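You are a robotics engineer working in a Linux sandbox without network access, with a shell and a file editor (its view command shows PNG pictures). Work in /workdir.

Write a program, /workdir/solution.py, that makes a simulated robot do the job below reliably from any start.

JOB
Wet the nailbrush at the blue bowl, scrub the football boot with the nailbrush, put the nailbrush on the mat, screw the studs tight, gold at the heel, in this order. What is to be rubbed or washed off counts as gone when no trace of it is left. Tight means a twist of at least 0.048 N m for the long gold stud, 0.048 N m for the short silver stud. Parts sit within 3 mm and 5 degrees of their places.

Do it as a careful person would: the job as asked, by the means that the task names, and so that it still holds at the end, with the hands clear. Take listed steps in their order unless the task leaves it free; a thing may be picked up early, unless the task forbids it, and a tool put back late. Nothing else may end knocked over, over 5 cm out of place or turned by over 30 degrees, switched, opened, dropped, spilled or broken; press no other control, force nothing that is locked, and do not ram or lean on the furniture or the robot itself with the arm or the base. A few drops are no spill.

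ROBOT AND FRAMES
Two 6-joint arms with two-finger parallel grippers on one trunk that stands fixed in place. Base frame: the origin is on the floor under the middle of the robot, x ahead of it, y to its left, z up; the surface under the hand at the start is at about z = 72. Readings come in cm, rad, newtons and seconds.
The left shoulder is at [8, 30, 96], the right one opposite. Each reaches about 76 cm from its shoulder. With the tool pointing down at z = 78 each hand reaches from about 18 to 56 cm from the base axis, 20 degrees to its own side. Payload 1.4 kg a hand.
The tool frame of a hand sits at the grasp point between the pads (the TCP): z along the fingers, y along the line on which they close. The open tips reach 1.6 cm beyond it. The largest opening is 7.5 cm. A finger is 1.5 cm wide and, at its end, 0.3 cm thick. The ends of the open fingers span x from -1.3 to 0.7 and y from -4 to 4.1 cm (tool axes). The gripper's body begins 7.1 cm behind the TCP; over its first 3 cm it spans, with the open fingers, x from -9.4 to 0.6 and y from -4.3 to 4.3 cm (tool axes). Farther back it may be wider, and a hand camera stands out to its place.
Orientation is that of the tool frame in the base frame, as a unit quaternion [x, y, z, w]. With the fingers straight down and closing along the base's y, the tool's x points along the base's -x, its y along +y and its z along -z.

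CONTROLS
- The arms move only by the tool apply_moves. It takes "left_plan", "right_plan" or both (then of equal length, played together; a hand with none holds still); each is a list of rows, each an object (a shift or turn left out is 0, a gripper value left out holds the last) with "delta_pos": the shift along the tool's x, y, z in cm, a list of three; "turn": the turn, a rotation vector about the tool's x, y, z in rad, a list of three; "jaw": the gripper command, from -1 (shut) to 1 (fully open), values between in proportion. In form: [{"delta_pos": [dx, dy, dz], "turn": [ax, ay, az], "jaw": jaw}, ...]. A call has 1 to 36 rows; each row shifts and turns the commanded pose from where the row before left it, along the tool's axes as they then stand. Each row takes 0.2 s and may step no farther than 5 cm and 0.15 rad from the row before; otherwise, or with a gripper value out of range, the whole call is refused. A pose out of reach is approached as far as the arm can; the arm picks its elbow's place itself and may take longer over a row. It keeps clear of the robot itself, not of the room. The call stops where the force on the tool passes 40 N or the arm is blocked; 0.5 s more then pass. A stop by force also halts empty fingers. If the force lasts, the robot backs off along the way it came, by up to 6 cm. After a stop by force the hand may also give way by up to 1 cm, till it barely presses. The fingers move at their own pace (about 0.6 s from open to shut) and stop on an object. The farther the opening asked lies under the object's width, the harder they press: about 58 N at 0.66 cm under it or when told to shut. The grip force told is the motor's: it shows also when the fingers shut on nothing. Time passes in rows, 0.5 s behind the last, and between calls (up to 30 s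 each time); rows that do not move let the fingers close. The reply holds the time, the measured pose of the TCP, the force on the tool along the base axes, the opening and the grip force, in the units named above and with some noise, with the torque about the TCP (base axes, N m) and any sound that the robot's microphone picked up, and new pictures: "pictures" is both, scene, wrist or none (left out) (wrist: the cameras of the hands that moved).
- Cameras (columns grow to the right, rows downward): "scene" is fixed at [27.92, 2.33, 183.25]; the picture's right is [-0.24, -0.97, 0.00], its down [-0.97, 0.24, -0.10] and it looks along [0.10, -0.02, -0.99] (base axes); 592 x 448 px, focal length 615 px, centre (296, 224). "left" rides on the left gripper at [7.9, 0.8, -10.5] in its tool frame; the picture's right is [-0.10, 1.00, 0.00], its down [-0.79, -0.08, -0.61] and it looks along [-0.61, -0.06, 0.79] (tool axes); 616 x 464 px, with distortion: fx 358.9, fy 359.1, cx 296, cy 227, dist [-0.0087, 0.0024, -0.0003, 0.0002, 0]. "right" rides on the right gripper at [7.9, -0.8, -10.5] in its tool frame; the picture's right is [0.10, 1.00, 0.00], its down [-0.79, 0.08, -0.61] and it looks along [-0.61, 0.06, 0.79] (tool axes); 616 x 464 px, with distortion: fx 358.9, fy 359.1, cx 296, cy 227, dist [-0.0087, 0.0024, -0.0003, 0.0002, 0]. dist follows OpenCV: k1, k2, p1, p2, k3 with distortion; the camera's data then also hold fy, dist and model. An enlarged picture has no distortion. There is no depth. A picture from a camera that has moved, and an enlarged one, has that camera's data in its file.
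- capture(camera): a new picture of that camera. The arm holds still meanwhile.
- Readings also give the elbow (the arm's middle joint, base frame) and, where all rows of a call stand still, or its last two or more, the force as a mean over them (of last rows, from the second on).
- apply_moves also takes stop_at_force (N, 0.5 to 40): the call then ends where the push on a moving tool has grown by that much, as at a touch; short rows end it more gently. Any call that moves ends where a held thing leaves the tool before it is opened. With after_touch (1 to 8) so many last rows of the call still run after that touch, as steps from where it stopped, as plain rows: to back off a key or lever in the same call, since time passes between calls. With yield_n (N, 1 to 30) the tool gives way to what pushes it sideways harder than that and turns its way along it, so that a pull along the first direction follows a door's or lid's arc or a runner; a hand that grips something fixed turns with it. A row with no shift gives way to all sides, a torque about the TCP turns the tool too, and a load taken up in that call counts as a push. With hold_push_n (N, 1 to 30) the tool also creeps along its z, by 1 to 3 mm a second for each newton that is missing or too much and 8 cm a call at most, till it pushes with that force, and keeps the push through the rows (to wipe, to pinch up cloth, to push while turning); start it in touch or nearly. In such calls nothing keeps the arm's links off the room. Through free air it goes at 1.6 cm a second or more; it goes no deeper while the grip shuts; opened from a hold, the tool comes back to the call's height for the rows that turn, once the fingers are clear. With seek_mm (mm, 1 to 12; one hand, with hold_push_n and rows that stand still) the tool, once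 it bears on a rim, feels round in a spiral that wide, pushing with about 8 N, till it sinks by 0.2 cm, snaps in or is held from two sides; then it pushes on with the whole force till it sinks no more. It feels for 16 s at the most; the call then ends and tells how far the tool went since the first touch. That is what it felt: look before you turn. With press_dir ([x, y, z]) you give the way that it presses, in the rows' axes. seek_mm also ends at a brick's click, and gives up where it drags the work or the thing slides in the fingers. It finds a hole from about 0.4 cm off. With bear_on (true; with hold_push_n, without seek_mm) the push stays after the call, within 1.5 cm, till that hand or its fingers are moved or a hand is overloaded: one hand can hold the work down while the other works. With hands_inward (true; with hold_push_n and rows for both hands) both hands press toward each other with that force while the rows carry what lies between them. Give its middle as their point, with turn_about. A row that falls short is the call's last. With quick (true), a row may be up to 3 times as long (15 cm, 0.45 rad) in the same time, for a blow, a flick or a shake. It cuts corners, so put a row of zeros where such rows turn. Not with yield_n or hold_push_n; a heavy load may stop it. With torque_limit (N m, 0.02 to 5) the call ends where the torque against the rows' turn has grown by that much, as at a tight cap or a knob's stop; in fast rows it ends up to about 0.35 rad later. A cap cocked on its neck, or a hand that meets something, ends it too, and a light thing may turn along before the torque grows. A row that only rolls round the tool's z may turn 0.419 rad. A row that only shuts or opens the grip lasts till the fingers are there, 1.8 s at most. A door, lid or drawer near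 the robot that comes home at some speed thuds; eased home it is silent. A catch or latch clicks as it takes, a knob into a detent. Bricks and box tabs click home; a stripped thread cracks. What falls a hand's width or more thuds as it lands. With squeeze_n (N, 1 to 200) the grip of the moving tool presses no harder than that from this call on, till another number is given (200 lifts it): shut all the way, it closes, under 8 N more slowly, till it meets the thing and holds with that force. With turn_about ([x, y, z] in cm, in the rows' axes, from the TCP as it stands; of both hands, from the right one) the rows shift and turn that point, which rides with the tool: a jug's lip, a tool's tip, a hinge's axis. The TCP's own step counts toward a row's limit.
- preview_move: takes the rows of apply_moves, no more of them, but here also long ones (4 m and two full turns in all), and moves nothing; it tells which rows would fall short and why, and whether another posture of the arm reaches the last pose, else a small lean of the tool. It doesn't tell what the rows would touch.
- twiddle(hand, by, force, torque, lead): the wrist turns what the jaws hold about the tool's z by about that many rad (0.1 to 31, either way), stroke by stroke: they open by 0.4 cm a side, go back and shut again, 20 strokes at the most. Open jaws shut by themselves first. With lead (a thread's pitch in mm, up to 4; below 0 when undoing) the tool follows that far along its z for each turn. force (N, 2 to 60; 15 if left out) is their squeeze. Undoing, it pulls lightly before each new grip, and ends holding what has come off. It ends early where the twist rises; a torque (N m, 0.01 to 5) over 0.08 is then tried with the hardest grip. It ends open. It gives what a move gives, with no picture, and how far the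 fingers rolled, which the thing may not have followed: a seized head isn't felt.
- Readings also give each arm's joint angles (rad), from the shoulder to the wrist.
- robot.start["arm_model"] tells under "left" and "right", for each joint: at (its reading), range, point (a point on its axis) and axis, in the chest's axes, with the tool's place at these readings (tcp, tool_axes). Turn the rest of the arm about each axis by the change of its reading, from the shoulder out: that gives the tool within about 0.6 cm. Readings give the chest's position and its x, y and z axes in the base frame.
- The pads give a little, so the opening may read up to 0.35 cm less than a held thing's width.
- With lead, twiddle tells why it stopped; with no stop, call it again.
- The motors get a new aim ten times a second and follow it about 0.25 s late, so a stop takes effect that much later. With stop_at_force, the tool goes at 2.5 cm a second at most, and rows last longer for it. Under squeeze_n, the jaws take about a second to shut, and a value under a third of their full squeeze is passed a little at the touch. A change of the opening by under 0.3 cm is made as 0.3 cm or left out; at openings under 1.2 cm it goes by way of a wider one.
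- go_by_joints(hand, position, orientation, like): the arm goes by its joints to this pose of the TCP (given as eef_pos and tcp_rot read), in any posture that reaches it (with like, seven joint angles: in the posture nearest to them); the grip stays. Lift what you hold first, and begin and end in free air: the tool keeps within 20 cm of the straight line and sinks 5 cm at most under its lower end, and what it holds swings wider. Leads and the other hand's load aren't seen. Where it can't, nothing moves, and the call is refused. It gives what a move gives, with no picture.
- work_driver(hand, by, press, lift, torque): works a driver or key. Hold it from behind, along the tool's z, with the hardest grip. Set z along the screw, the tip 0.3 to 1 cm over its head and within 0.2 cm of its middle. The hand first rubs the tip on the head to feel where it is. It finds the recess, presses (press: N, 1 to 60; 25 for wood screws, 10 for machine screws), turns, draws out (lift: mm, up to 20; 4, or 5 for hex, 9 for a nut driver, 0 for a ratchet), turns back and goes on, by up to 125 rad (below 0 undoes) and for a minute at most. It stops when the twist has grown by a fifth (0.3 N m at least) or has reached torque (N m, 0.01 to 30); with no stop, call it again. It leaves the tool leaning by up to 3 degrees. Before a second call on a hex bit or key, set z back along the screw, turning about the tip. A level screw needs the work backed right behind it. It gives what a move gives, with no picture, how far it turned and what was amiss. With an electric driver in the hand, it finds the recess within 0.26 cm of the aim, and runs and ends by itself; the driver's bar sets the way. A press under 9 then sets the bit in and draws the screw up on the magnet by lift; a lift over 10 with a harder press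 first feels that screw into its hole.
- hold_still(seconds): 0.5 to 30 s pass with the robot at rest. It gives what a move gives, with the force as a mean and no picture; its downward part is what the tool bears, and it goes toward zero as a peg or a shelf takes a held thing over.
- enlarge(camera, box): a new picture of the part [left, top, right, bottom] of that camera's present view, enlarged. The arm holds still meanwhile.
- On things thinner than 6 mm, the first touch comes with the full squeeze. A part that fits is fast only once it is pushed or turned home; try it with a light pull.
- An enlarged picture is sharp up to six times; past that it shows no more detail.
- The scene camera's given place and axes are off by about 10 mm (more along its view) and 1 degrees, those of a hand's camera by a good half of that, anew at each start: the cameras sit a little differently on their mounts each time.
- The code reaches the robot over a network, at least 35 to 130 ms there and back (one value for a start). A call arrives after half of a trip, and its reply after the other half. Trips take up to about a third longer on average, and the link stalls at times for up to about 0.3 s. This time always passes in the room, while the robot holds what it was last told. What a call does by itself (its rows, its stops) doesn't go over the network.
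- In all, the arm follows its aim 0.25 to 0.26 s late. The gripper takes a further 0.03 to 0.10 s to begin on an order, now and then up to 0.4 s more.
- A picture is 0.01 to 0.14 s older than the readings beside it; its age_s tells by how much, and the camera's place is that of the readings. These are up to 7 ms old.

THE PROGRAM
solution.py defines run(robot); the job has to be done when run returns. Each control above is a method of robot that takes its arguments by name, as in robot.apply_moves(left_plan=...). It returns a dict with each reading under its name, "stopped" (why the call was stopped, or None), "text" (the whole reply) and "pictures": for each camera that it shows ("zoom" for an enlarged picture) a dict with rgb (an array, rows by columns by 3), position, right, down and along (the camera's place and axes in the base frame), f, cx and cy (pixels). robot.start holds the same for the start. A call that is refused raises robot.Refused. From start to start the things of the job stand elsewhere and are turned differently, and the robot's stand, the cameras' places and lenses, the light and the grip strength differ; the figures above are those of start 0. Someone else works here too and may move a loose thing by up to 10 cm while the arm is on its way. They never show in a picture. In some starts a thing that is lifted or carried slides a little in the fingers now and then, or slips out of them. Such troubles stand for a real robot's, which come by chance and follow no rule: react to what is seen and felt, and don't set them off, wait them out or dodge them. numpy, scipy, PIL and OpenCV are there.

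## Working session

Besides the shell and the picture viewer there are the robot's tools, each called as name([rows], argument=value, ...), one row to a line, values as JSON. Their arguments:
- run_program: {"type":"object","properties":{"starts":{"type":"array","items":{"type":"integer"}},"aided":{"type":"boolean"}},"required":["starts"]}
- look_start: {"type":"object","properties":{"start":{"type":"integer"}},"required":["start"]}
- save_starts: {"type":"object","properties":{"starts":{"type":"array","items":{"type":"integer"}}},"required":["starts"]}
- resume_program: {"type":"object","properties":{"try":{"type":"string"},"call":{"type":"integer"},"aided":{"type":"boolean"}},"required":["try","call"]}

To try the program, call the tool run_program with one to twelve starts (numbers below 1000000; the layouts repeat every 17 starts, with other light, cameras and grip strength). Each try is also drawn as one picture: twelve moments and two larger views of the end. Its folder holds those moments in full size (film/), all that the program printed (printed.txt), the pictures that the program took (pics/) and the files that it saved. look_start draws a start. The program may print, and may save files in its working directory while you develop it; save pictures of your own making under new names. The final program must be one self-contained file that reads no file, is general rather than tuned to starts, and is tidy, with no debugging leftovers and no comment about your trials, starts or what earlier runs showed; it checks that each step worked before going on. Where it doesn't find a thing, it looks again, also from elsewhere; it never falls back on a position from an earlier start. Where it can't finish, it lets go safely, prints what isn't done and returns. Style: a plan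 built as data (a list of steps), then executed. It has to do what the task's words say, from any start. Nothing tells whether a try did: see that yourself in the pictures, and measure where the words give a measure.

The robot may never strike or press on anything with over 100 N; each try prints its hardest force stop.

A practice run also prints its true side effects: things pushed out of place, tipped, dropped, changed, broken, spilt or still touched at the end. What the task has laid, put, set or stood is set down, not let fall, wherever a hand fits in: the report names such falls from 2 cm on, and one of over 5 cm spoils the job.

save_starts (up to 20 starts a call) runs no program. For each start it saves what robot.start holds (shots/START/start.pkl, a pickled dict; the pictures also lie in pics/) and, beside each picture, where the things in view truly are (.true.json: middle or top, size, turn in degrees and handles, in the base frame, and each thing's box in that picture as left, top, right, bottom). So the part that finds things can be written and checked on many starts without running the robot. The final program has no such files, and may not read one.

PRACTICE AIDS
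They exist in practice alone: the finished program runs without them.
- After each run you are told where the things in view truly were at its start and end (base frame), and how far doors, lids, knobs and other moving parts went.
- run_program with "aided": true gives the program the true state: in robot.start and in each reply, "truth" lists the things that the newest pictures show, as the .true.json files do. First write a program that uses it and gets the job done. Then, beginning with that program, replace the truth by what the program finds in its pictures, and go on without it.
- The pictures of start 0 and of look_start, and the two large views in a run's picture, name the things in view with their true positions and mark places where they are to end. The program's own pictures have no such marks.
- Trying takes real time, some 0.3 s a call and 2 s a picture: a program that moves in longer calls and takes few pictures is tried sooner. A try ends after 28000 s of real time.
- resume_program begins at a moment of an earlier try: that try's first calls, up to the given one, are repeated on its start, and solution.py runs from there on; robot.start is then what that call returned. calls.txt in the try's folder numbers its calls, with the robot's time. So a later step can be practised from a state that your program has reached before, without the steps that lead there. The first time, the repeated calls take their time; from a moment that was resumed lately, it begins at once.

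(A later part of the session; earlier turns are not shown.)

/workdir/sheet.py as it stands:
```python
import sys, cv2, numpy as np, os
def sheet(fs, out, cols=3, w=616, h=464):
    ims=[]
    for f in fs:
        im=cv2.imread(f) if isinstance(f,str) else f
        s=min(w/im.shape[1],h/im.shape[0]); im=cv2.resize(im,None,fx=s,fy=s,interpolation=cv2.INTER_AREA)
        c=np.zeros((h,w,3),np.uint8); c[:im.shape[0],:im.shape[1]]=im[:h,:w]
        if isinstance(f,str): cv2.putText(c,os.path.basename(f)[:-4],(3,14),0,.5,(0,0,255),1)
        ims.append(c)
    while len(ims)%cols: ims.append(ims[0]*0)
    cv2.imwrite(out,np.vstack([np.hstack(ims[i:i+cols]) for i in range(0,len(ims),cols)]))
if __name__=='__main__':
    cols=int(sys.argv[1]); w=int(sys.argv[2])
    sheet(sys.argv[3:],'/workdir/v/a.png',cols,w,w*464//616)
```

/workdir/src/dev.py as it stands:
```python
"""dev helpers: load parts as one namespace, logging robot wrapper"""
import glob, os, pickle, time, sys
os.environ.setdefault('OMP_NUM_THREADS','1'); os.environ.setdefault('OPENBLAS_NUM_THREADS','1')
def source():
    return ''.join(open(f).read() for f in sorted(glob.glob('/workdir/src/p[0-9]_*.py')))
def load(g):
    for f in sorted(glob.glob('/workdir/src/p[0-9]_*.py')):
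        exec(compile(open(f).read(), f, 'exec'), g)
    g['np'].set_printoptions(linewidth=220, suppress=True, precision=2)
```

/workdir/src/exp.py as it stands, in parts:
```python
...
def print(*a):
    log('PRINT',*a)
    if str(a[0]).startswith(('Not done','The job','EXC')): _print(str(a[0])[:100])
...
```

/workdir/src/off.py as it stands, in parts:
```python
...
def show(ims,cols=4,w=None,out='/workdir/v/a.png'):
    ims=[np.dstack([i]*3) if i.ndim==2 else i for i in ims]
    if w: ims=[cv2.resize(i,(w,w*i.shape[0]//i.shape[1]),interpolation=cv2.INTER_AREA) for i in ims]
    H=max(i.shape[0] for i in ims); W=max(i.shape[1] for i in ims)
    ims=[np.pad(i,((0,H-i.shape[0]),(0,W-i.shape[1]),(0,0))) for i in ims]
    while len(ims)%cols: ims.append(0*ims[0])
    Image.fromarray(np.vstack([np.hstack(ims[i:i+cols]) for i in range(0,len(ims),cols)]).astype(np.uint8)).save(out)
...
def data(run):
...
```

run_program(starts=[0,1,2,3,4,5,6,19,8,9,10,11], aided=true)

```text
start 0: the program ran to its end; ended at 70 s after 51 calls; force stops 0; side effects: none; picture: runs/026_start0/film.png
truly, at the start (base frame, cm): nailbrush middle [37.1, -24.2, 74.1], turned 94.0 degrees; blue bowl middle [54.9, -23.9, 74.5], turned -18.0 degrees; football boot middle [50.0, 9.0, 82.0], turned -90.0 degrees; mat top [36.5, -25.0, 72.3], turned -90.0 degrees; long gold stud middle [40.4, 15.7, 74.1], turned -122.0 degrees; long gold stud middle [28.1, 5.3, 72.8], turned 9.0 degrees; short silver stud middle [35.8, 26.9, 73.9], turned 66.0 degrees; short silver stud middle [37.5, 11.5, 74.3], turned -39.0 degrees; short silver stud middle [41.5, 4.5, 73.9], turned 89.0 degrees; short silver stud middle [42.5, -9.2, 73.9], turned 153.0 degrees; iron shoe last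 middle [50.0, 9.0, 79.0], turned -90.0 degrees; small green work board middle [45.0, 9.0, 72.9], turned -90.0 degrees; leaflet middle [80.9, 43.5, 85.3], turned -90.0 degrees
truly, at the end (base frame, cm): nailbrush middle [36.0, -27.2, 74.1], turned 105.0 degrees; blue bowl middle [54.9, -23.9, 74.5], turned -18.0 degrees; football boot middle [50.0, 9.0, 82.0], turned -90.0 degrees; mat top [36.5, -25.0, 72.3], turned -90.0 degrees; long gold stud middle [40.4, 15.7, 74.1], turned -122.0 degrees; long gold stud middle [28.1, 5.3, 72.8], turned 9.0 degrees; short silver stud middle [35.8, 26.9, 73.9], turned 66.0 degrees; short silver stud middle [37.5, 11.5, 74.3], turned -39.0 degrees; short silver stud middle [41.5, 4.5, 73.9], turned 89.0 degrees; short silver stud middle [42.5, -9.2, 73.9], turned 153.0 degrees; small green work board middle [45.0, 9.0, 72.9], turned -90.0 degrees; iron shoe last middle [50.0, 9.0, 79.0], turned -90.0 degrees
EXC

start 1: the program ran to its end; ended at 69 s after 48 calls; force stops 0; side effects: boot brush is still touched; picture: runs/026_start1/film.png
truly, at the start (base frame, cm): nailbrush middle [31.9, -20.1, 74.1], turned 90.0 degrees; blue bowl middle [54.4, -24.8, 74.5], turned -122.0 degrees; football boot middle [50.0, 14.0, 82.0], turned -90.0 degrees; mat top [36.5, -20.0, 72.3], turned -90.0 degrees; long gold stud middle [32.5, 24.6, 74.1], turned -175.0 degrees; long gold stud middle [32.5, 12.6, 74.1], turned -98.0 degrees; short silver stud middle [42.7, 31.4, 73.9], turned 116.0 degrees; short silver stud middle [40.4, 21.9, 73.9], turned 146.0 degrees; short silver stud middle [32.6, 3.8, 73.9], turned 123.0 degrees; short silver stud middle [43.1, -1.1, 73.9], turned 108.0 degrees;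 iron shoe last middle [50.0, 14.0, 79.0], turned -90.0 degrees; small green work board middle [45.0, 14.0, 72.9], turned -90.0 degrees
truly, at the end (base frame, cm): nailbrush middle [32.0, -20.1, 77.0], turned 91.0 degrees; blue bowl middle [54.4, -24.8, 74.5], turned -122.0 degrees; football boot middle [50.0, 14.0, 82.0], turned -90.0 degrees; mat top [36.5, -20.0, 72.3], turned -90.0 degrees; long gold stud middle [32.5, 24.6, 74.1], turned -175.0 degrees; long gold stud middle [32.5, 12.6, 74.1], turned -98.0 degrees; short silver stud middle [42.7, 31.4, 73.9], turned 116.0 degrees; short silver stud middle [32.6, 3.8, 73.9], turned 123.0 degrees; short silver stud middle [43.1, -1.1, 73.9], turned 108.0 degrees; small green work board middle [45.0, 14.0, 72.9], turned -90.0 degrees; iron shoe last middle [50.0, 14.0, 79.0], turned -90.0 degrees
EXC

start 2: the program ran to its end; ended at 140 s after 105 calls; force stops 0; side effects: boot brush was dropped, not set down; nailbrush was let fall 6 cm into its place; picture: runs/026_start2/film.png
truly, at the start (base frame, cm): nailbrush middle [42.3, -8.2, 74.1], turned 34.0 degrees; blue bowl middle [71.9, -10.8, 74.5], turned 80.0 degrees; football boot middle [60.0, 24.0, 82.0], turned -90.0 degrees; mat top [46.5, -10.0, 72.3], turned -90.0 degrees; long gold stud middle [42.9, 33.0, 74.1], turned 57.0 degrees; long gold stud middle [51.4, 22.9, 74.1], turned -152.0 degrees; short silver stud middle [49.2, 42.2, 73.9], turned 137.0 degrees; short silver stud middle [44.8, 25.6, 73.9], turned -148.0 degrees; short silver stud middle [40.8, 18.9, 73.0], turned 118.0 degrees; short silver stud middle [49.6, 7.4, 73.9], turned 40.0 degrees; small green work board middle [55.0, 24.0, 72.9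], turned -90.0 degrees; iron shoe last middle [60.0, 24.0, 79.0], turned -90.0 degrees
truly, at the end (base frame, cm): nailbrush middle [71.9, -10.8, 75.1], turned -152.0 degrees; blue bowl middle [71.9, -10.8, 74.5], turned 80.0 degrees; football boot middle [60.0, 24.0, 82.0], turned -90.0 degrees; long gold stud middle [42.9, 33.0, 74.1], turned 57.0 degrees; long gold stud middle [51.4, 22.9, 74.1], turned -152.0 degrees; short silver stud middle [49.2, 42.2, 73.9], turned 137.0 degrees; short silver stud middle [44.8, 25.6, 73.9], turned -148.0 degrees; short silver stud middle [40.8, 18.9, 73.0], turned 118.0 degrees; short silver stud middle [49.6, 7.4, 73.9], turned 40.0 degrees; small green work board middle [55.0, 24.0, 72.9], turned -90.0 degrees; iron shoe last middle [60.0, 24.0, 79.0], turned -90.0 degrees; leaflet middle [90.9, 13.5, 85.3], turned -90.0 degrees

start 3: the program ran to its end; ended at 64 s after 46 calls; force stops 0; side effects: boot brush is still touched; picture: runs/026_start3/film.png
truly, at the start (base frame, cm): nailbrush middle [38.0, -23.5, 74.1], turned 91.0 degrees; blue bowl middle [58.7, -20.3, 74.5], turned -5.0 degrees; football boot middle [50.0, 14.0, 82.0], turned -90.0 degrees; mat top [36.5, -20.0, 72.3], turned -90.0 degrees; long gold stud middle [33.5, 24.5, 73.8], turned -76.0 degrees; long gold stud middle [40.5, 8.6, 74.1], turned -23.0 degrees; short silver stud middle [35.3, 30.7, 73.9], turned -113.0 degrees; short silver stud middle [39.5, 19.3, 73.9], turned 62.0 degrees; short silver stud middle [35.4, 2.2, 73.8], turned 48.0 degrees; short silver stud middle [48.4, -1.2, 73.9], turned -46.0 degrees; iron shoe last middle [50.0, 14.0, 79.0], turned -90.0 degrees; small green work board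 middle [45.0, 14.0, 72.9], turned -90.0 degrees
truly, at the end (base frame, cm): nailbrush middle [38.1, -23.6, 77.0], turned 91.0 degrees; blue bowl middle [58.7, -20.3, 74.5], turned -5.0 degrees; football boot middle [50.0, 14.0, 82.0], turned -90.0 degrees; mat top [36.5, -20.0, 72.3], turned -90.0 degrees; long gold stud middle [33.5, 24.5, 73.8], turned -76.0 degrees; long gold stud middle [40.5, 8.6, 74.1], turned -23.0 degrees; short silver stud middle [35.3, 30.7, 73.9], turned -113.0 degrees; short silver stud middle [39.5, 19.3, 73.9], turned 62.0 degrees; short silver stud middle [35.4, 2.2, 73.8], turned 48.0 degrees; short silver stud middle [48.4, -1.2, 73.9], turned -46.0 degrees; small green work board middle [45.0, 14.0, 72.9], turned -90.0 degrees; iron shoe last middle [50.0, 14.0, 79.0], turned -90.0 degrees
  results = [sum_labels(input * grids[dir].astype(float), labels, index) / normalizer
EXC

start 4: the program ran to its end; ended at 115 s after 81 calls; force stops 0; side effects: boot brush was dropped, not set down; nailbrush was let fall 4 cm into its place; picture: runs/026_start4/film.png
truly, at the start (base frame, cm): nailbrush middle [42.9, -14.5, 74.1], turned -25.0 degrees; blue bowl middle [70.3, -14.5, 74.5], turned -104.0 degrees; football boot middle [60.0, 19.0, 82.0], turned -90.0 degrees; mat top [46.5, -15.0, 72.3], turned -90.0 degrees; long gold stud middle [52.2, 33.4, 74.1], turned -178.0 degrees; long gold stud middle [44.9, 15.6, 74.1], turned 124.0 degrees; short silver stud middle [37.1, 38.7, 72.8], turned 124.0 degrees; short silver stud middle [45.2, 22.2, 73.9], turned 110.0 degrees; short silver stud middle [47.5, 11.5, 74.3], turned -22.0 degrees; short silver stud middle [44.2, 5.9, 73.9], turned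 123.0 degrees; small green work board middle [55.0, 19.0, 72.9], turned -90.0 degrees; iron shoe last middle [60.0, 19.0, 79.0], turned -90.0 degrees
truly, at the end (base frame, cm): nailbrush middle [70.3, -14.6, 75.1], turned -21.0 degrees; blue bowl middle [70.3, -14.5, 74.5], turned -104.0 degrees; football boot middle [60.0, 19.0, 82.0], turned -90.0 degrees; mat top [46.5, -15.0, 72.3], turned -90.0 degrees; long gold stud middle [52.2, 33.4, 74.1], turned -178.0 degrees; long gold stud middle [44.9, 15.6, 74.1], turned 124.0 degrees; short silver stud middle [37.1, 38.7, 72.8], turned 124.0 degrees; short silver stud middle [45.2, 22.2, 73.9], turned 110.0 degrees; short silver stud middle [47.5, 11.5, 74.3], turned -22.0 degrees; short silver stud middle [44.2, 5.9, 73.9], turned 123.0 degrees; iron shoe last middle [60.0, 19.0, 79.0], turned -90.0 degrees; small green work board middle [55.0, 19.0, 72.9], turned -90.0 degrees; leaflet middle [90.9, 8.5, 85.3], turned -90.0 degrees

start 5: the program ran to its end; ended at 124 s after 66 calls; force stops 0; side effects: boot brush was dropped, not set down; nailbrush was let fall 10 cm into its place; picture: runs/026_start5/film.png
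truly, at the start (base frame, cm): nailbrush middle [35.1, -18.9, 74.1], turned 28.0 degrees; blue bowl middle [51.5, -18.5, 74.5], turned 93.0 degrees; football boot middle [50.0, 14.0, 82.0], turned -90.0 degrees; mat top [36.5, -20.0, 72.3], turned -90.0 degrees; long gold stud middle [32.2, 24.1, 74.1], turned -54.0 degrees; long gold stud middle [39.8, 8.4, 74.1], turned 130.0 degrees; short silver stud middle [36.3, 29.4, 73.9], turned 139.0 degrees; short silver stud middle [40.3, 20.3, 73.7], turned 79.0 degrees; short silver stud middle [32.7, 6.8, 73.9], turned -57.0 degrees; short silver stud middle [41.9, 1.4, 73.9], turned -159.0 degrees; iron shoe last middle [50.0, 14.0, 79.0], turned -90.0 degrees; small green work board middle [45.0, 14.0, 72.9], turned -90.0 degrees; leaflet middle [80.9, 48.5, 85.3], turned -90.0 degrees
truly, at the end (base frame, cm): nailbrush middle [25.9, 15.8, 73.8], turned 35.0 degrees; blue bowl middle [51.5, -18.5, 74.5], turned 93.0 degrees; football boot middle [50.0, 14.0, 82.0], turned -90.0 degrees; mat top [36.5, -20.0, 72.3], turned -90.0 degrees; long gold stud middle [32.2, 24.1, 74.1], turned -54.0 degrees; long gold stud middle [39.8, 8.4, 74.1], turned 130.0 degrees; short silver stud middle [36.3, 29.4, 73.9], turned 139.0 degrees; short silver stud middle [40.3, 20.3, 73.7], turned 79.0 degrees; short silver stud middle [30.4, 6.6, 72.8], turned -15.0 degrees; short silver stud middle [41.9, 1.4, 73.9], turned -159.0 degrees; small green work board middle [45.0, 14.0, 72.9], turned -90.0 degrees; iron shoe last middle [50.0, 14.0, 79.0], turned -90.0 degrees

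start 6: the program ran to its end; ended at 69 s after 45 calls; force stops 0; side effects: boot brush is still touched; picture: runs/026_start6/film.png
truly, at the start (base frame, cm): nailbrush middle [46.8, -19.3, 74.1], turned 119.0 degrees; blue bowl middle [62.5, -22.9, 74.5], turned -143.0 degrees; football boot middle [55.0, 14.0, 82.0], turned -90.0 degrees; mat top [41.5, -20.0, 72.3], turned -90.0 degrees; long gold stud middle [35.0, 19.6, 72.8], turned 99.0 degrees; long gold stud middle [39.0, 11.7, 74.1], turned 87.0 degrees; short silver stud middle [38.3, 27.0, 73.9], turned 23.0 degrees; short silver stud middle [42.5, 16.5, 74.3], turned -39.0 degrees; short silver stud middle [34.8, 6.8, 72.9], turned -121.0 degrees; short silver stud middle [41.4, -2.5, 73.9], turned -140.0 degrees; iron shoe last middle [55.0, 14.0, 79.0], turned -90.0 degrees; small green work board middle [50.0, 14.0, 72.9], turned -90.0 degrees
truly, at the end (base frame, cm): nailbrush middle [46.8, -19.4, 77.1], turned 118.0 degrees; blue bowl middle [62.5, -22.9, 74.5], turned -143.0 degrees; football boot middle [55.0, 14.0, 82.0], turned -90.0 degrees; mat top [41.5, -20.0, 72.3], turned -90.0 degrees; long gold stud middle [35.0, 19.6, 72.8], turned 99.0 degrees; long gold stud middle [39.0, 11.7, 74.1], turned 87.0 degrees; short silver stud middle [38.3, 27.0, 73.9], turned 23.0 degrees; short silver stud middle [42.5, 16.5, 74.3], turned -39.0 degrees; short silver stud middle [34.8, 6.8, 72.9], turned -121.0 degrees; short silver stud middle [41.4, -2.5, 73.9], turned -140.0 degrees; small green work board middle [50.0, 14.0, 72.9], turned -90.0 degrees; iron shoe last middle [55.0, 14.0, 79.0], turned -90.0 degrees; leaflet middle [85.9, 3.5, 85.3], turned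 -90.0 degrees
EXC

start 19: the program ran to its end; ended at 70 s after 54 calls; force stops 0; side effects: none; picture: runs/026_start19/film.png
truly, at the start (base frame, cm): nailbrush middle [42.3, -8.2, 74.1], turned 34.0 degrees; blue bowl middle [71.9, -10.8, 74.5], turned 80.0 degrees; football boot middle [60.0, 24.0, 82.0], turned -90.0 degrees; mat top [46.5, -10.0, 72.3], turned -90.0 degrees; long gold stud middle [42.9, 33.0, 74.1], turned 57.0 degrees; long gold stud middle [51.4, 22.9, 74.1], turned -152.0 degrees; short silver stud middle [49.2, 42.2, 73.9], turned 137.0 degrees; short silver stud middle [44.8, 25.6, 73.9], turned -148.0 degrees; short silver stud middle [40.8, 18.9, 73.0], turned 118.0 degrees; short silver stud middle [49.6, 7.4, 73.9], turned 40.0 degrees; small green work board middle [55.0, 24.0, 72.9], turned -90.0 degrees; iron shoe last middle [60.0, 24.0, 79.0], turned -90.0 degrees
truly, at the end (base frame, cm): nailbrush middle [42.3, -8.2, 74.1], turned 34.0 degrees; blue bowl middle [71.9, -10.8, 74.5], turned 80.0 degrees; football boot middle [60.0, 24.0, 82.0], turned -90.0 degrees; mat top [46.5, -10.0, 72.3], turned -90.0 degrees; long gold stud middle [42.9, 33.0, 74.1], turned 57.0 degrees; long gold stud middle [51.4, 22.9, 74.1], turned -152.0 degrees; short silver stud middle [49.2, 42.2, 73.9], turned 137.0 degrees; short silver stud middle [44.8, 25.6, 73.9], turned -148.0 degrees; short silver stud middle [40.8, 18.9, 73.0], turned 118.0 degrees; short silver stud middle [49.6, 7.4, 73.9], turned 40.0 degrees; small green work board middle [55.0, 24.0, 72.9], turned -90.0 degrees; iron shoe last middle [60.0, 24.0, 79.0], turned -90.0 degrees
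EXC

start 8: the program ran to its end; ended at 109 s after 67 calls; force stops 0; side effects: none; picture: runs/026_start8/film.png
truly, at the start (base frame, cm): nailbrush middle [33.8, -25.6, 74.1], turned 159.0 degrees; blue bowl middle [53.2, -28.6, 74.5], turned 167.0 degrees; football boot middle [50.0, 9.0, 82.0], turned -90.0 degrees; mat top [36.5, -25.0, 72.3], turned -90.0 degrees; long gold stud middle [42.1, 14.1, 74.1], turned -19.0 degrees; long gold stud middle [33.4, 7.5, 74.1], turned 151.0 degrees; short silver stud middle [30.5, 17.4, 73.0], turned 116.0 degrees; short silver stud middle [33.7, 12.5, 73.9], turned 63.0 degrees; short silver stud middle [30.8, -1.6, 73.0], turned 59.0 degrees; short silver stud middle [34.4, -4.0, 73.9], turned 67.0 degrees; iron shoe last middle [50.0, 9.0, 79.0], turned -90.0 degrees; small green work board middle [45.0, 9.0, 72.9], turned -90.0 degrees; leaflet middle [80.9, 43.5, 85.3], turned -90.0 degrees
truly, at the end (base frame, cm): nailbrush middle [46.2, 4.4, 88.2], turned 122.0 degrees; blue bowl middle [53.2, -28.6, 74.5], turned 167.0 degrees; football boot middle [50.0, 9.0, 82.0], turned -90.0 degrees; mat top [36.5, -25.0, 72.3], turned -90.0 degrees; long gold stud middle [33.4, 7.5, 74.1], turned 151.0 degrees; short silver stud middle [30.5, 17.4, 73.0], turned 116.0 degrees; short silver stud middle [33.7, 12.5, 73.9], turned 63.0 degrees; short silver stud middle [30.8, -1.6, 73.0], turned 59.0 degrees; short silver stud middle [34.4, -4.0, 73.9], turned 67.0 degrees; iron shoe last middle [50.0, 9.0, 79.0], turned -90.0 degrees; small green work board middle [45.0, 9.0, 72.9], turned -90.0 degrees; leaflet middle [80.9, -1.5, 85.3], turned -90.0 degrees

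start 9: the program ran to its end; ended at 112 s after 72 calls; force stops 0; side effects: boot brush was dropped, not set down; nailbrush was let fall 6 cm into its place; picture: runs/026_start9/film.png
truly, at the start (base frame, cm): nailbrush middle [49.9, -21.1, 74.1], turned -95.0 degrees; blue bowl middle [67.5, -19.1, 74.5], turned -146.0 degrees; football boot middle [60.0, 14.0, 82.0], turned -90.0 degrees; mat top [46.5, -20.0, 72.3], turned -90.0 degrees; long gold stud middle [43.1, 19.2, 74.1], turned 49.0 degrees; long gold stud middle [40.9, 11.9, 73.2], turned -125.0 degrees; short silver stud middle [42.2, 31.0, 73.9], turned 104.0 degrees; short silver stud middle [44.7, 14.3, 73.7], turned 96.0 degrees; short silver stud middle [52.0, 9.0, 73.9], turned 109.0 degrees; short silver stud middle [42.4, 1.5, 73.9], turned -145.0 degrees; small green work board middle [55.0, 14.0, 72.9], turned -90.0 degrees; iron shoe last middle [60.0, 14.0, 79.0], turned -90.0 degrees
truly, at the end (base frame, cm): nailbrush middle [69.6, 3.2, 74.1], turned 96.0 degrees; blue bowl middle [67.5, -19.1, 74.5], turned -146.0 degrees; football boot middle [60.0, 14.0, 82.0], turned -90.0 degrees; mat top [46.5, -20.0, 72.3], turned -90.0 degrees; long gold stud middle [43.1, 19.2, 74.1], turned 49.0 degrees; long gold stud middle [40.9, 11.9, 73.2], turned -125.0 degrees; short silver stud middle [42.2, 31.0, 73.9], turned 104.0 degrees; short silver stud middle [44.7, 14.3, 73.7], turned 96.0 degrees; short silver stud middle [52.0, 9.0, 73.9], turned 109.0 degrees; short silver stud middle [42.4, 1.5, 73.9], turned -145.0 degrees; iron shoe last middle [60.0, 14.0, 79.0], turned -90.0 degrees; small green work board middle [55.0, 14.0, 72.9], turned -90.0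 degrees; leaflet middle [90.9, 3.5, 85.3], turned -90.0 degrees

start 10: the program ran to its end; ended at 108 s after 67 calls; force stops 0; side effects: boot brush was dropped, not set down; nailbrush was let fall 7 cm into its place; picture: runs/026_start10/film.png
truly, at the start (base frame, cm): nailbrush middle [44.0, -20.1, 74.1], turned -69.0 degrees; blue bowl middle [58.6, -23.8, 74.5], turned -49.0 degrees; football boot middle [60.0, 9.0, 82.0], turned -90.0 degrees; mat top [46.5, -25.0, 72.3], turned -90.0 degrees; long gold stud middle [39.4, 16.0, 72.8], turned -117.0 degrees; long gold stud middle [51.6, 4.3, 74.1], turned -42.0 degrees; short silver stud middle [37.4, 30.5, 72.8], turned 27.0 degrees; short silver stud middle [51.7, 11.3, 73.9], turned 140.0 degrees; short silver stud middle [42.9, 1.0, 73.9], turned -115.0 degrees; short silver stud middle [48.3, -7.5, 73.9], turned 60.0 degrees; small green work board middle [55.0, 9.0, 72.9], turned -90.0 degrees; iron shoe last middle [60.0, 9.0, 79.0], turned -90.0 degrees
truly, at the end (base frame, cm): nailbrush middle [56.3, -8.9, 74.7], turned -100.0 degrees; blue bowl middle [58.6, -23.8, 74.5], turned -49.0 degrees; football boot middle [60.0, 9.0, 82.0], turned -90.0 degrees; mat top [46.5, -25.0, 72.3], turned -90.0 degrees; long gold stud middle [39.4, 16.0, 72.8], turned -117.0 degrees; long gold stud middle [51.6, 4.3, 74.1], turned -42.0 degrees; short silver stud middle [37.4, 30.5, 72.8], turned 27.0 degrees; short silver stud middle [51.7, 11.3, 73.9], turned 140.0 degrees; short silver stud middle [42.9, 1.0, 73.9], turned -115.0 degrees; short silver stud middle [48.3, -7.5, 73.9], turned 60.0 degrees; small green work board middle [55.0, 9.0, 72.9], turned -90.0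 degrees; iron shoe last middle [60.0, 9.0, 79.0], turned -90.0 degrees

start 11: the program ran to its end; ended at 143 s after 83 calls; force stops 0; side effects: nailbrush was let fall 3 cm into its place; picture: runs/026_start11/film.png
truly, at the start (base frame, cm): nailbrush middle [34.8, -30.1, 74.1], turned 14.0 degrees; blue bowl middle [51.3, -22.0, 74.5], turned 88.0 degrees; football boot middle [50.0, 9.0, 82.0], turned -90.0 degrees; mat top [36.5, -25.0, 72.3], turned -90.0 degrees; long gold stud middle [29.7, 18.5, 72.9], turned 67.0 degrees; long gold stud middle [33.2, 4.1, 74.1], turned -130.0 degrees; short silver stud middle [40.9, 21.5, 73.9], turned -79.0 degrees; short silver stud middle [39.7, 11.8, 73.8], turned 56.0 degrees; short silver stud middle [42.0, -3.5, 73.9], turned 89.0 degrees; short silver stud middle [37.3, -10.4, 73.9], turned 137.0 degrees; iron shoe last middle [50.0, 9.0, 79.0], turned -90.0 degrees; small green work board middle [45.0, 9.0, 72.9], turned -90.0 degrees; leaflet middle [80.9, 43.5, 85.3], turned -90.0 degrees
truly, at the end (base frame, cm): nailbrush middle [39.7, 5.1, 75.7], turned 22.0 degrees; blue bowl middle [51.3, -22.0, 74.5], turned 88.0 degrees; football boot middle [50.0, 9.0, 82.0], turned -90.0 degrees; mat top [36.5, -25.0, 72.3], turned -90.0 degrees; long gold stud middle [29.7, 18.5, 72.9], turned 67.0 degrees; long gold stud middle [30.0, 4.9, 72.8], turned -82.0 degrees; short silver stud middle [40.9, 21.5, 73.9], turned -79.0 degrees; short silver stud middle [39.7, 11.8, 73.8], turned 56.0 degrees; short silver stud middle [42.4, -3.4, 73.8], turned 65.0 degrees; short silver stud middle [37.3, -10.4, 73.9], turned 137.0 degrees; iron shoe last middle [50.0, 9.0, 79.0],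 turned -90.0 degrees; small green work board middle [45.0, 9.0, 72.9], turned -90.0 degrees
```

```bash
cd /workdir; for s in 0 1 3 6 19; do echo == $s; grep "Error\|Trouble\|Stopped\|DROP" runs/026_start$s/log.txt | tail -2 | cut -c1-170; done; for s in 2 4 5 8 9 10 11; do grep "^brush\|DROP" runs/026_start$s/log.txt | cut -c1-220; done; cat > /tmp/v.py <<'EOF'
exec(open('/workdir/src/off.py').read())
ims=[]
for s in (2,4,5,8,9,10,11):
    D=data('/workdir/runs/026_start%d'%s); print(s,[d['tag'] for d in D])
    for d in (D[1],D[2],D[-3],D[-1]): ims.append(d['view'].rgb)
show(ims,4,380)
EOF
python3 /tmp/v.py
```

```text
== 0
<run_path>.Trouble: the brush left the hand
PRINT EXC Trouble('the brush left the hand')
== 1
RuntimeError: no drop
PRINT EXC RuntimeError('no drop')
== 3
RuntimeError: no drop
PRINT EXC RuntimeError('no drop')
== 6
RuntimeError: no drop
PRINT EXC RuntimeError('no drop')
== 19
<run_path>.Trouble: the brush is not where it was
PRINT EXC Trouble('the brush is not where it was')
DROP 2 0 [ 71.46 -11.08  83.9 ] 90.0
brush {'name': 'nailbrush', 'centre': [71.9, -10.8, 75.1], 'size': [10.5, 3.8, 3.7], 'yaw': -152.0, 'tilt': 77, 'foot_top_z': [72.8, 77.4]}
DROP 4 0 [ 65.97 -14.36  83.89] 0.0
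brush {'name': 'nailbrush', 'centre': [70.3, -14.6, 75.1], 'size': [10.5, 3.8, 3.7], 'yaw': -21.0, 'tilt': 80, 'foot_top_z': [72.9, 77.3]}
DROP 5 4 [32.16  4.36 85.9 ] 90.0
brush {'name': 'nailbrush', 'centre': [25.9, 15.8, 73.8], 'size': [10.5, 3.8, 3.7], 'yaw': 35.0, 'tilt': 180, 'foot_top_z': [72.0, 75.7]}
DROP 8 0 [45.17  3.2  92.4 ] 25.000000000000004
brush {'name': 'nailbrush', 'centre': [46.2, 4.4, 88.2], 'size': [10.5, 3.8, 3.7], 'yaw': 122.0, 'tilt': 0, 'foot_top_z': [86.4, 90.1]}
DROP 9 0 [69.35 -3.5  82.9 ] 64.34109372674472
brush {'name': 'nailbrush', 'centre': [69.6, 3.2, 74.1], 'size': [10.5, 3.8, 3.7], 'yaw': 96.0, 'tilt': 96, 'foot_top_z': [72.0, 76.3]}
DROP 10 2 [ 51.94 -14.93  82.  ] 90.0
brush {'name': 'nailbrush', 'centre': [56.3, -8.9, 74.7], 'size': [10.5, 3.8, 3.7], 'yaw': -100.0, 'tilt': 0, 'foot_top_z': [72.9, 76.6]}
DROP 11 0 [36.01  1.13 82.8 ] 0.0
brush {'name': 'nailbrush', 'centre': [39.7, 5.1, 75.7], 'size': [10.5, 3.8, 3.7], 'yaw': 22.0, 'tilt': 90, 'foot_top_z': [73.8, 77.7]}
2 ['scene', 'right', 'right', 'right', 'left', 'left', 'left']
4 ['scene', 'right', 'right', 'right', 'left', 'left', 'left']
5 ['scene', 'right', 'right', 'right', 'left', 'left', 'left']
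8 ['scene', 'right', 'right', 'right', 'left', 'left', 'left']
9 ['scene', 'right', 'right', 'right', 'left', 'left', 'left']
10 ['scene', 'right', 'right', 'right', 'left', 'left', 'left']
11 ['scene', 'right', 'right', 'right', 'left', 'left', 'left']
```

View /workdir/v/a.png

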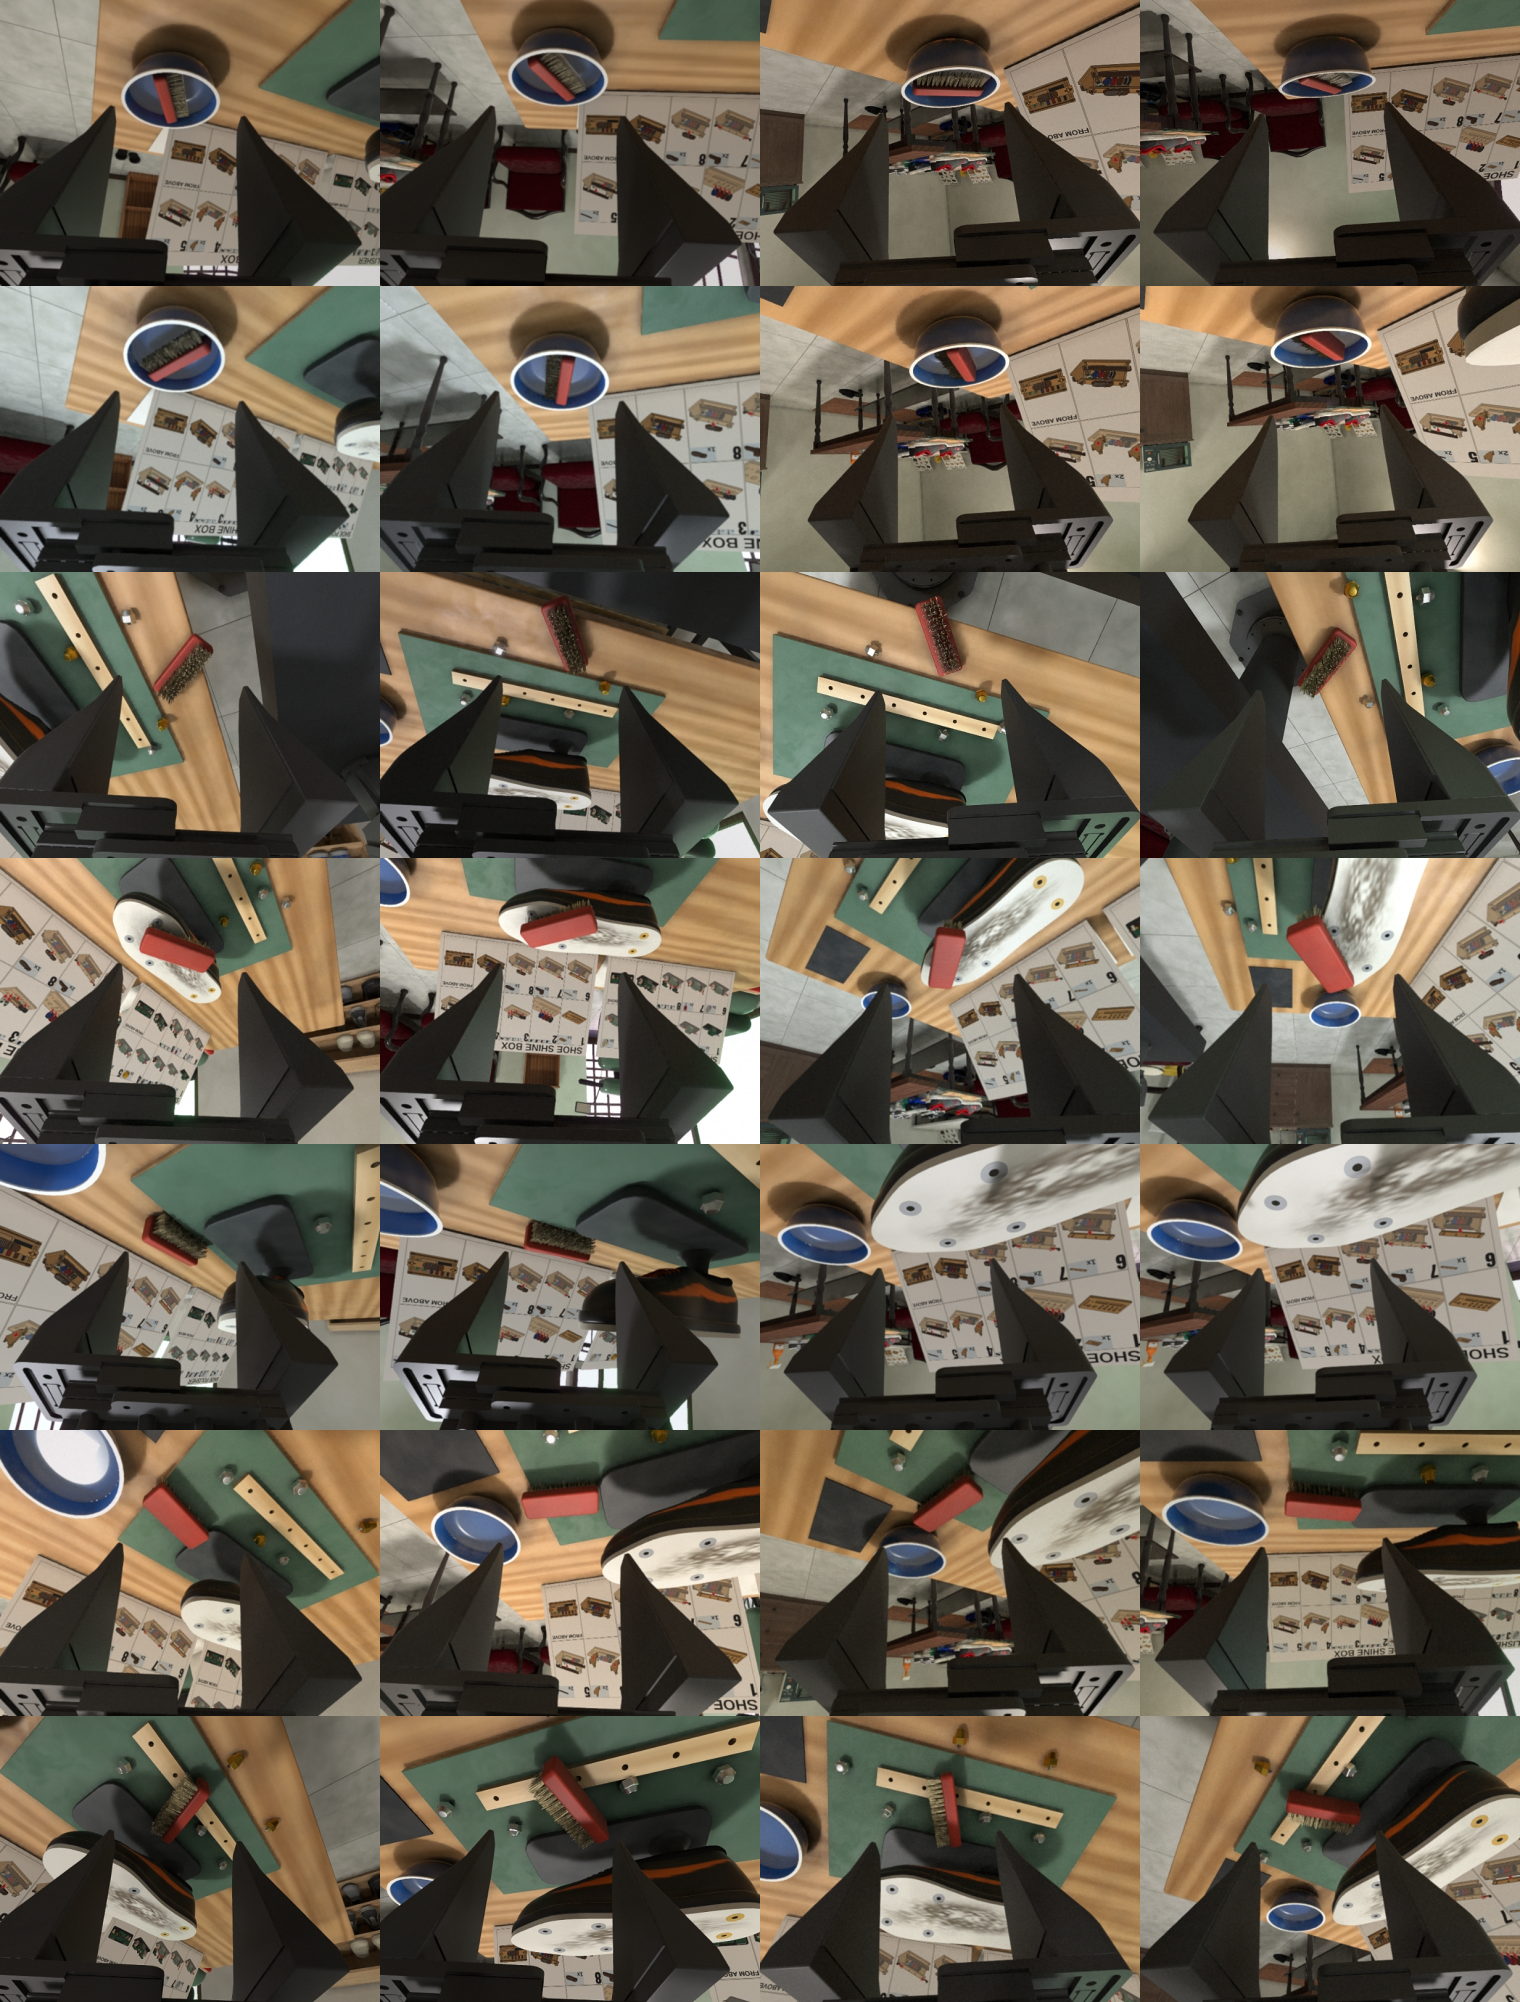

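```bash
cd /workdir; for s in 0 19; do echo == $s; grep -A9 "locate right brush" runs/026_start$s/log.txt | grep -v "File\|^    [a-zA-Z~]" | cut -c1-200; done; python3 sheet.py 4 400 runs/026_start0/fit00[2-5].jpg runs/026_start19/fit00[2-5].jpg
```

```text
== 0
t57 #40 locate right brush
   fit 2 brush 0.40 [ 37.04 -24.29  73.88] y-86 t0.0 moved [0.35 0.23 0.03] truth [37.1, -24.2, 74.1] y94.0 t0
t59 #42 take_brush right
   fit 3 brush 0.38 [ 37.41 -23.03  73.85] y-90 t0.0 moved [ 0.36  1.26 -0.02] truth [34.2, -27.3, 74.1] y93.0 t0
   fit 4 brush 0.35 [ 37.34 -23.39  73.84] y-90 t0.0 moved [-0.07 -0.36 -0.01] truth [34.1, -27.3, 74.1] y93.0 t0
   fit 5 brush 0.40 [ 37.21 -22.56  73.82] y-91 t0.0 moved [-0.13  0.83 -0.02] truth [34.1, -27.3, 74.1] y93.0 t0
Traceback (most recent call last):
== 19
t62 #50 locate right brush
   fit 2 brush 0.42 [41.71 -8.06 73.86] y34 t0.0 moved [-0.01  0.07  0.01] truth [42.3, -8.2, 74.1] y34.0 t0
t66 #52 take_brush right
   fit 3 brush 0.34 [42.3  -7.85 73.91] y33 t0.1 moved [0.6  0.21 0.06] truth [42.3, -8.2, 74.1] y34.0 t0
Traceback (most recent call last):
```

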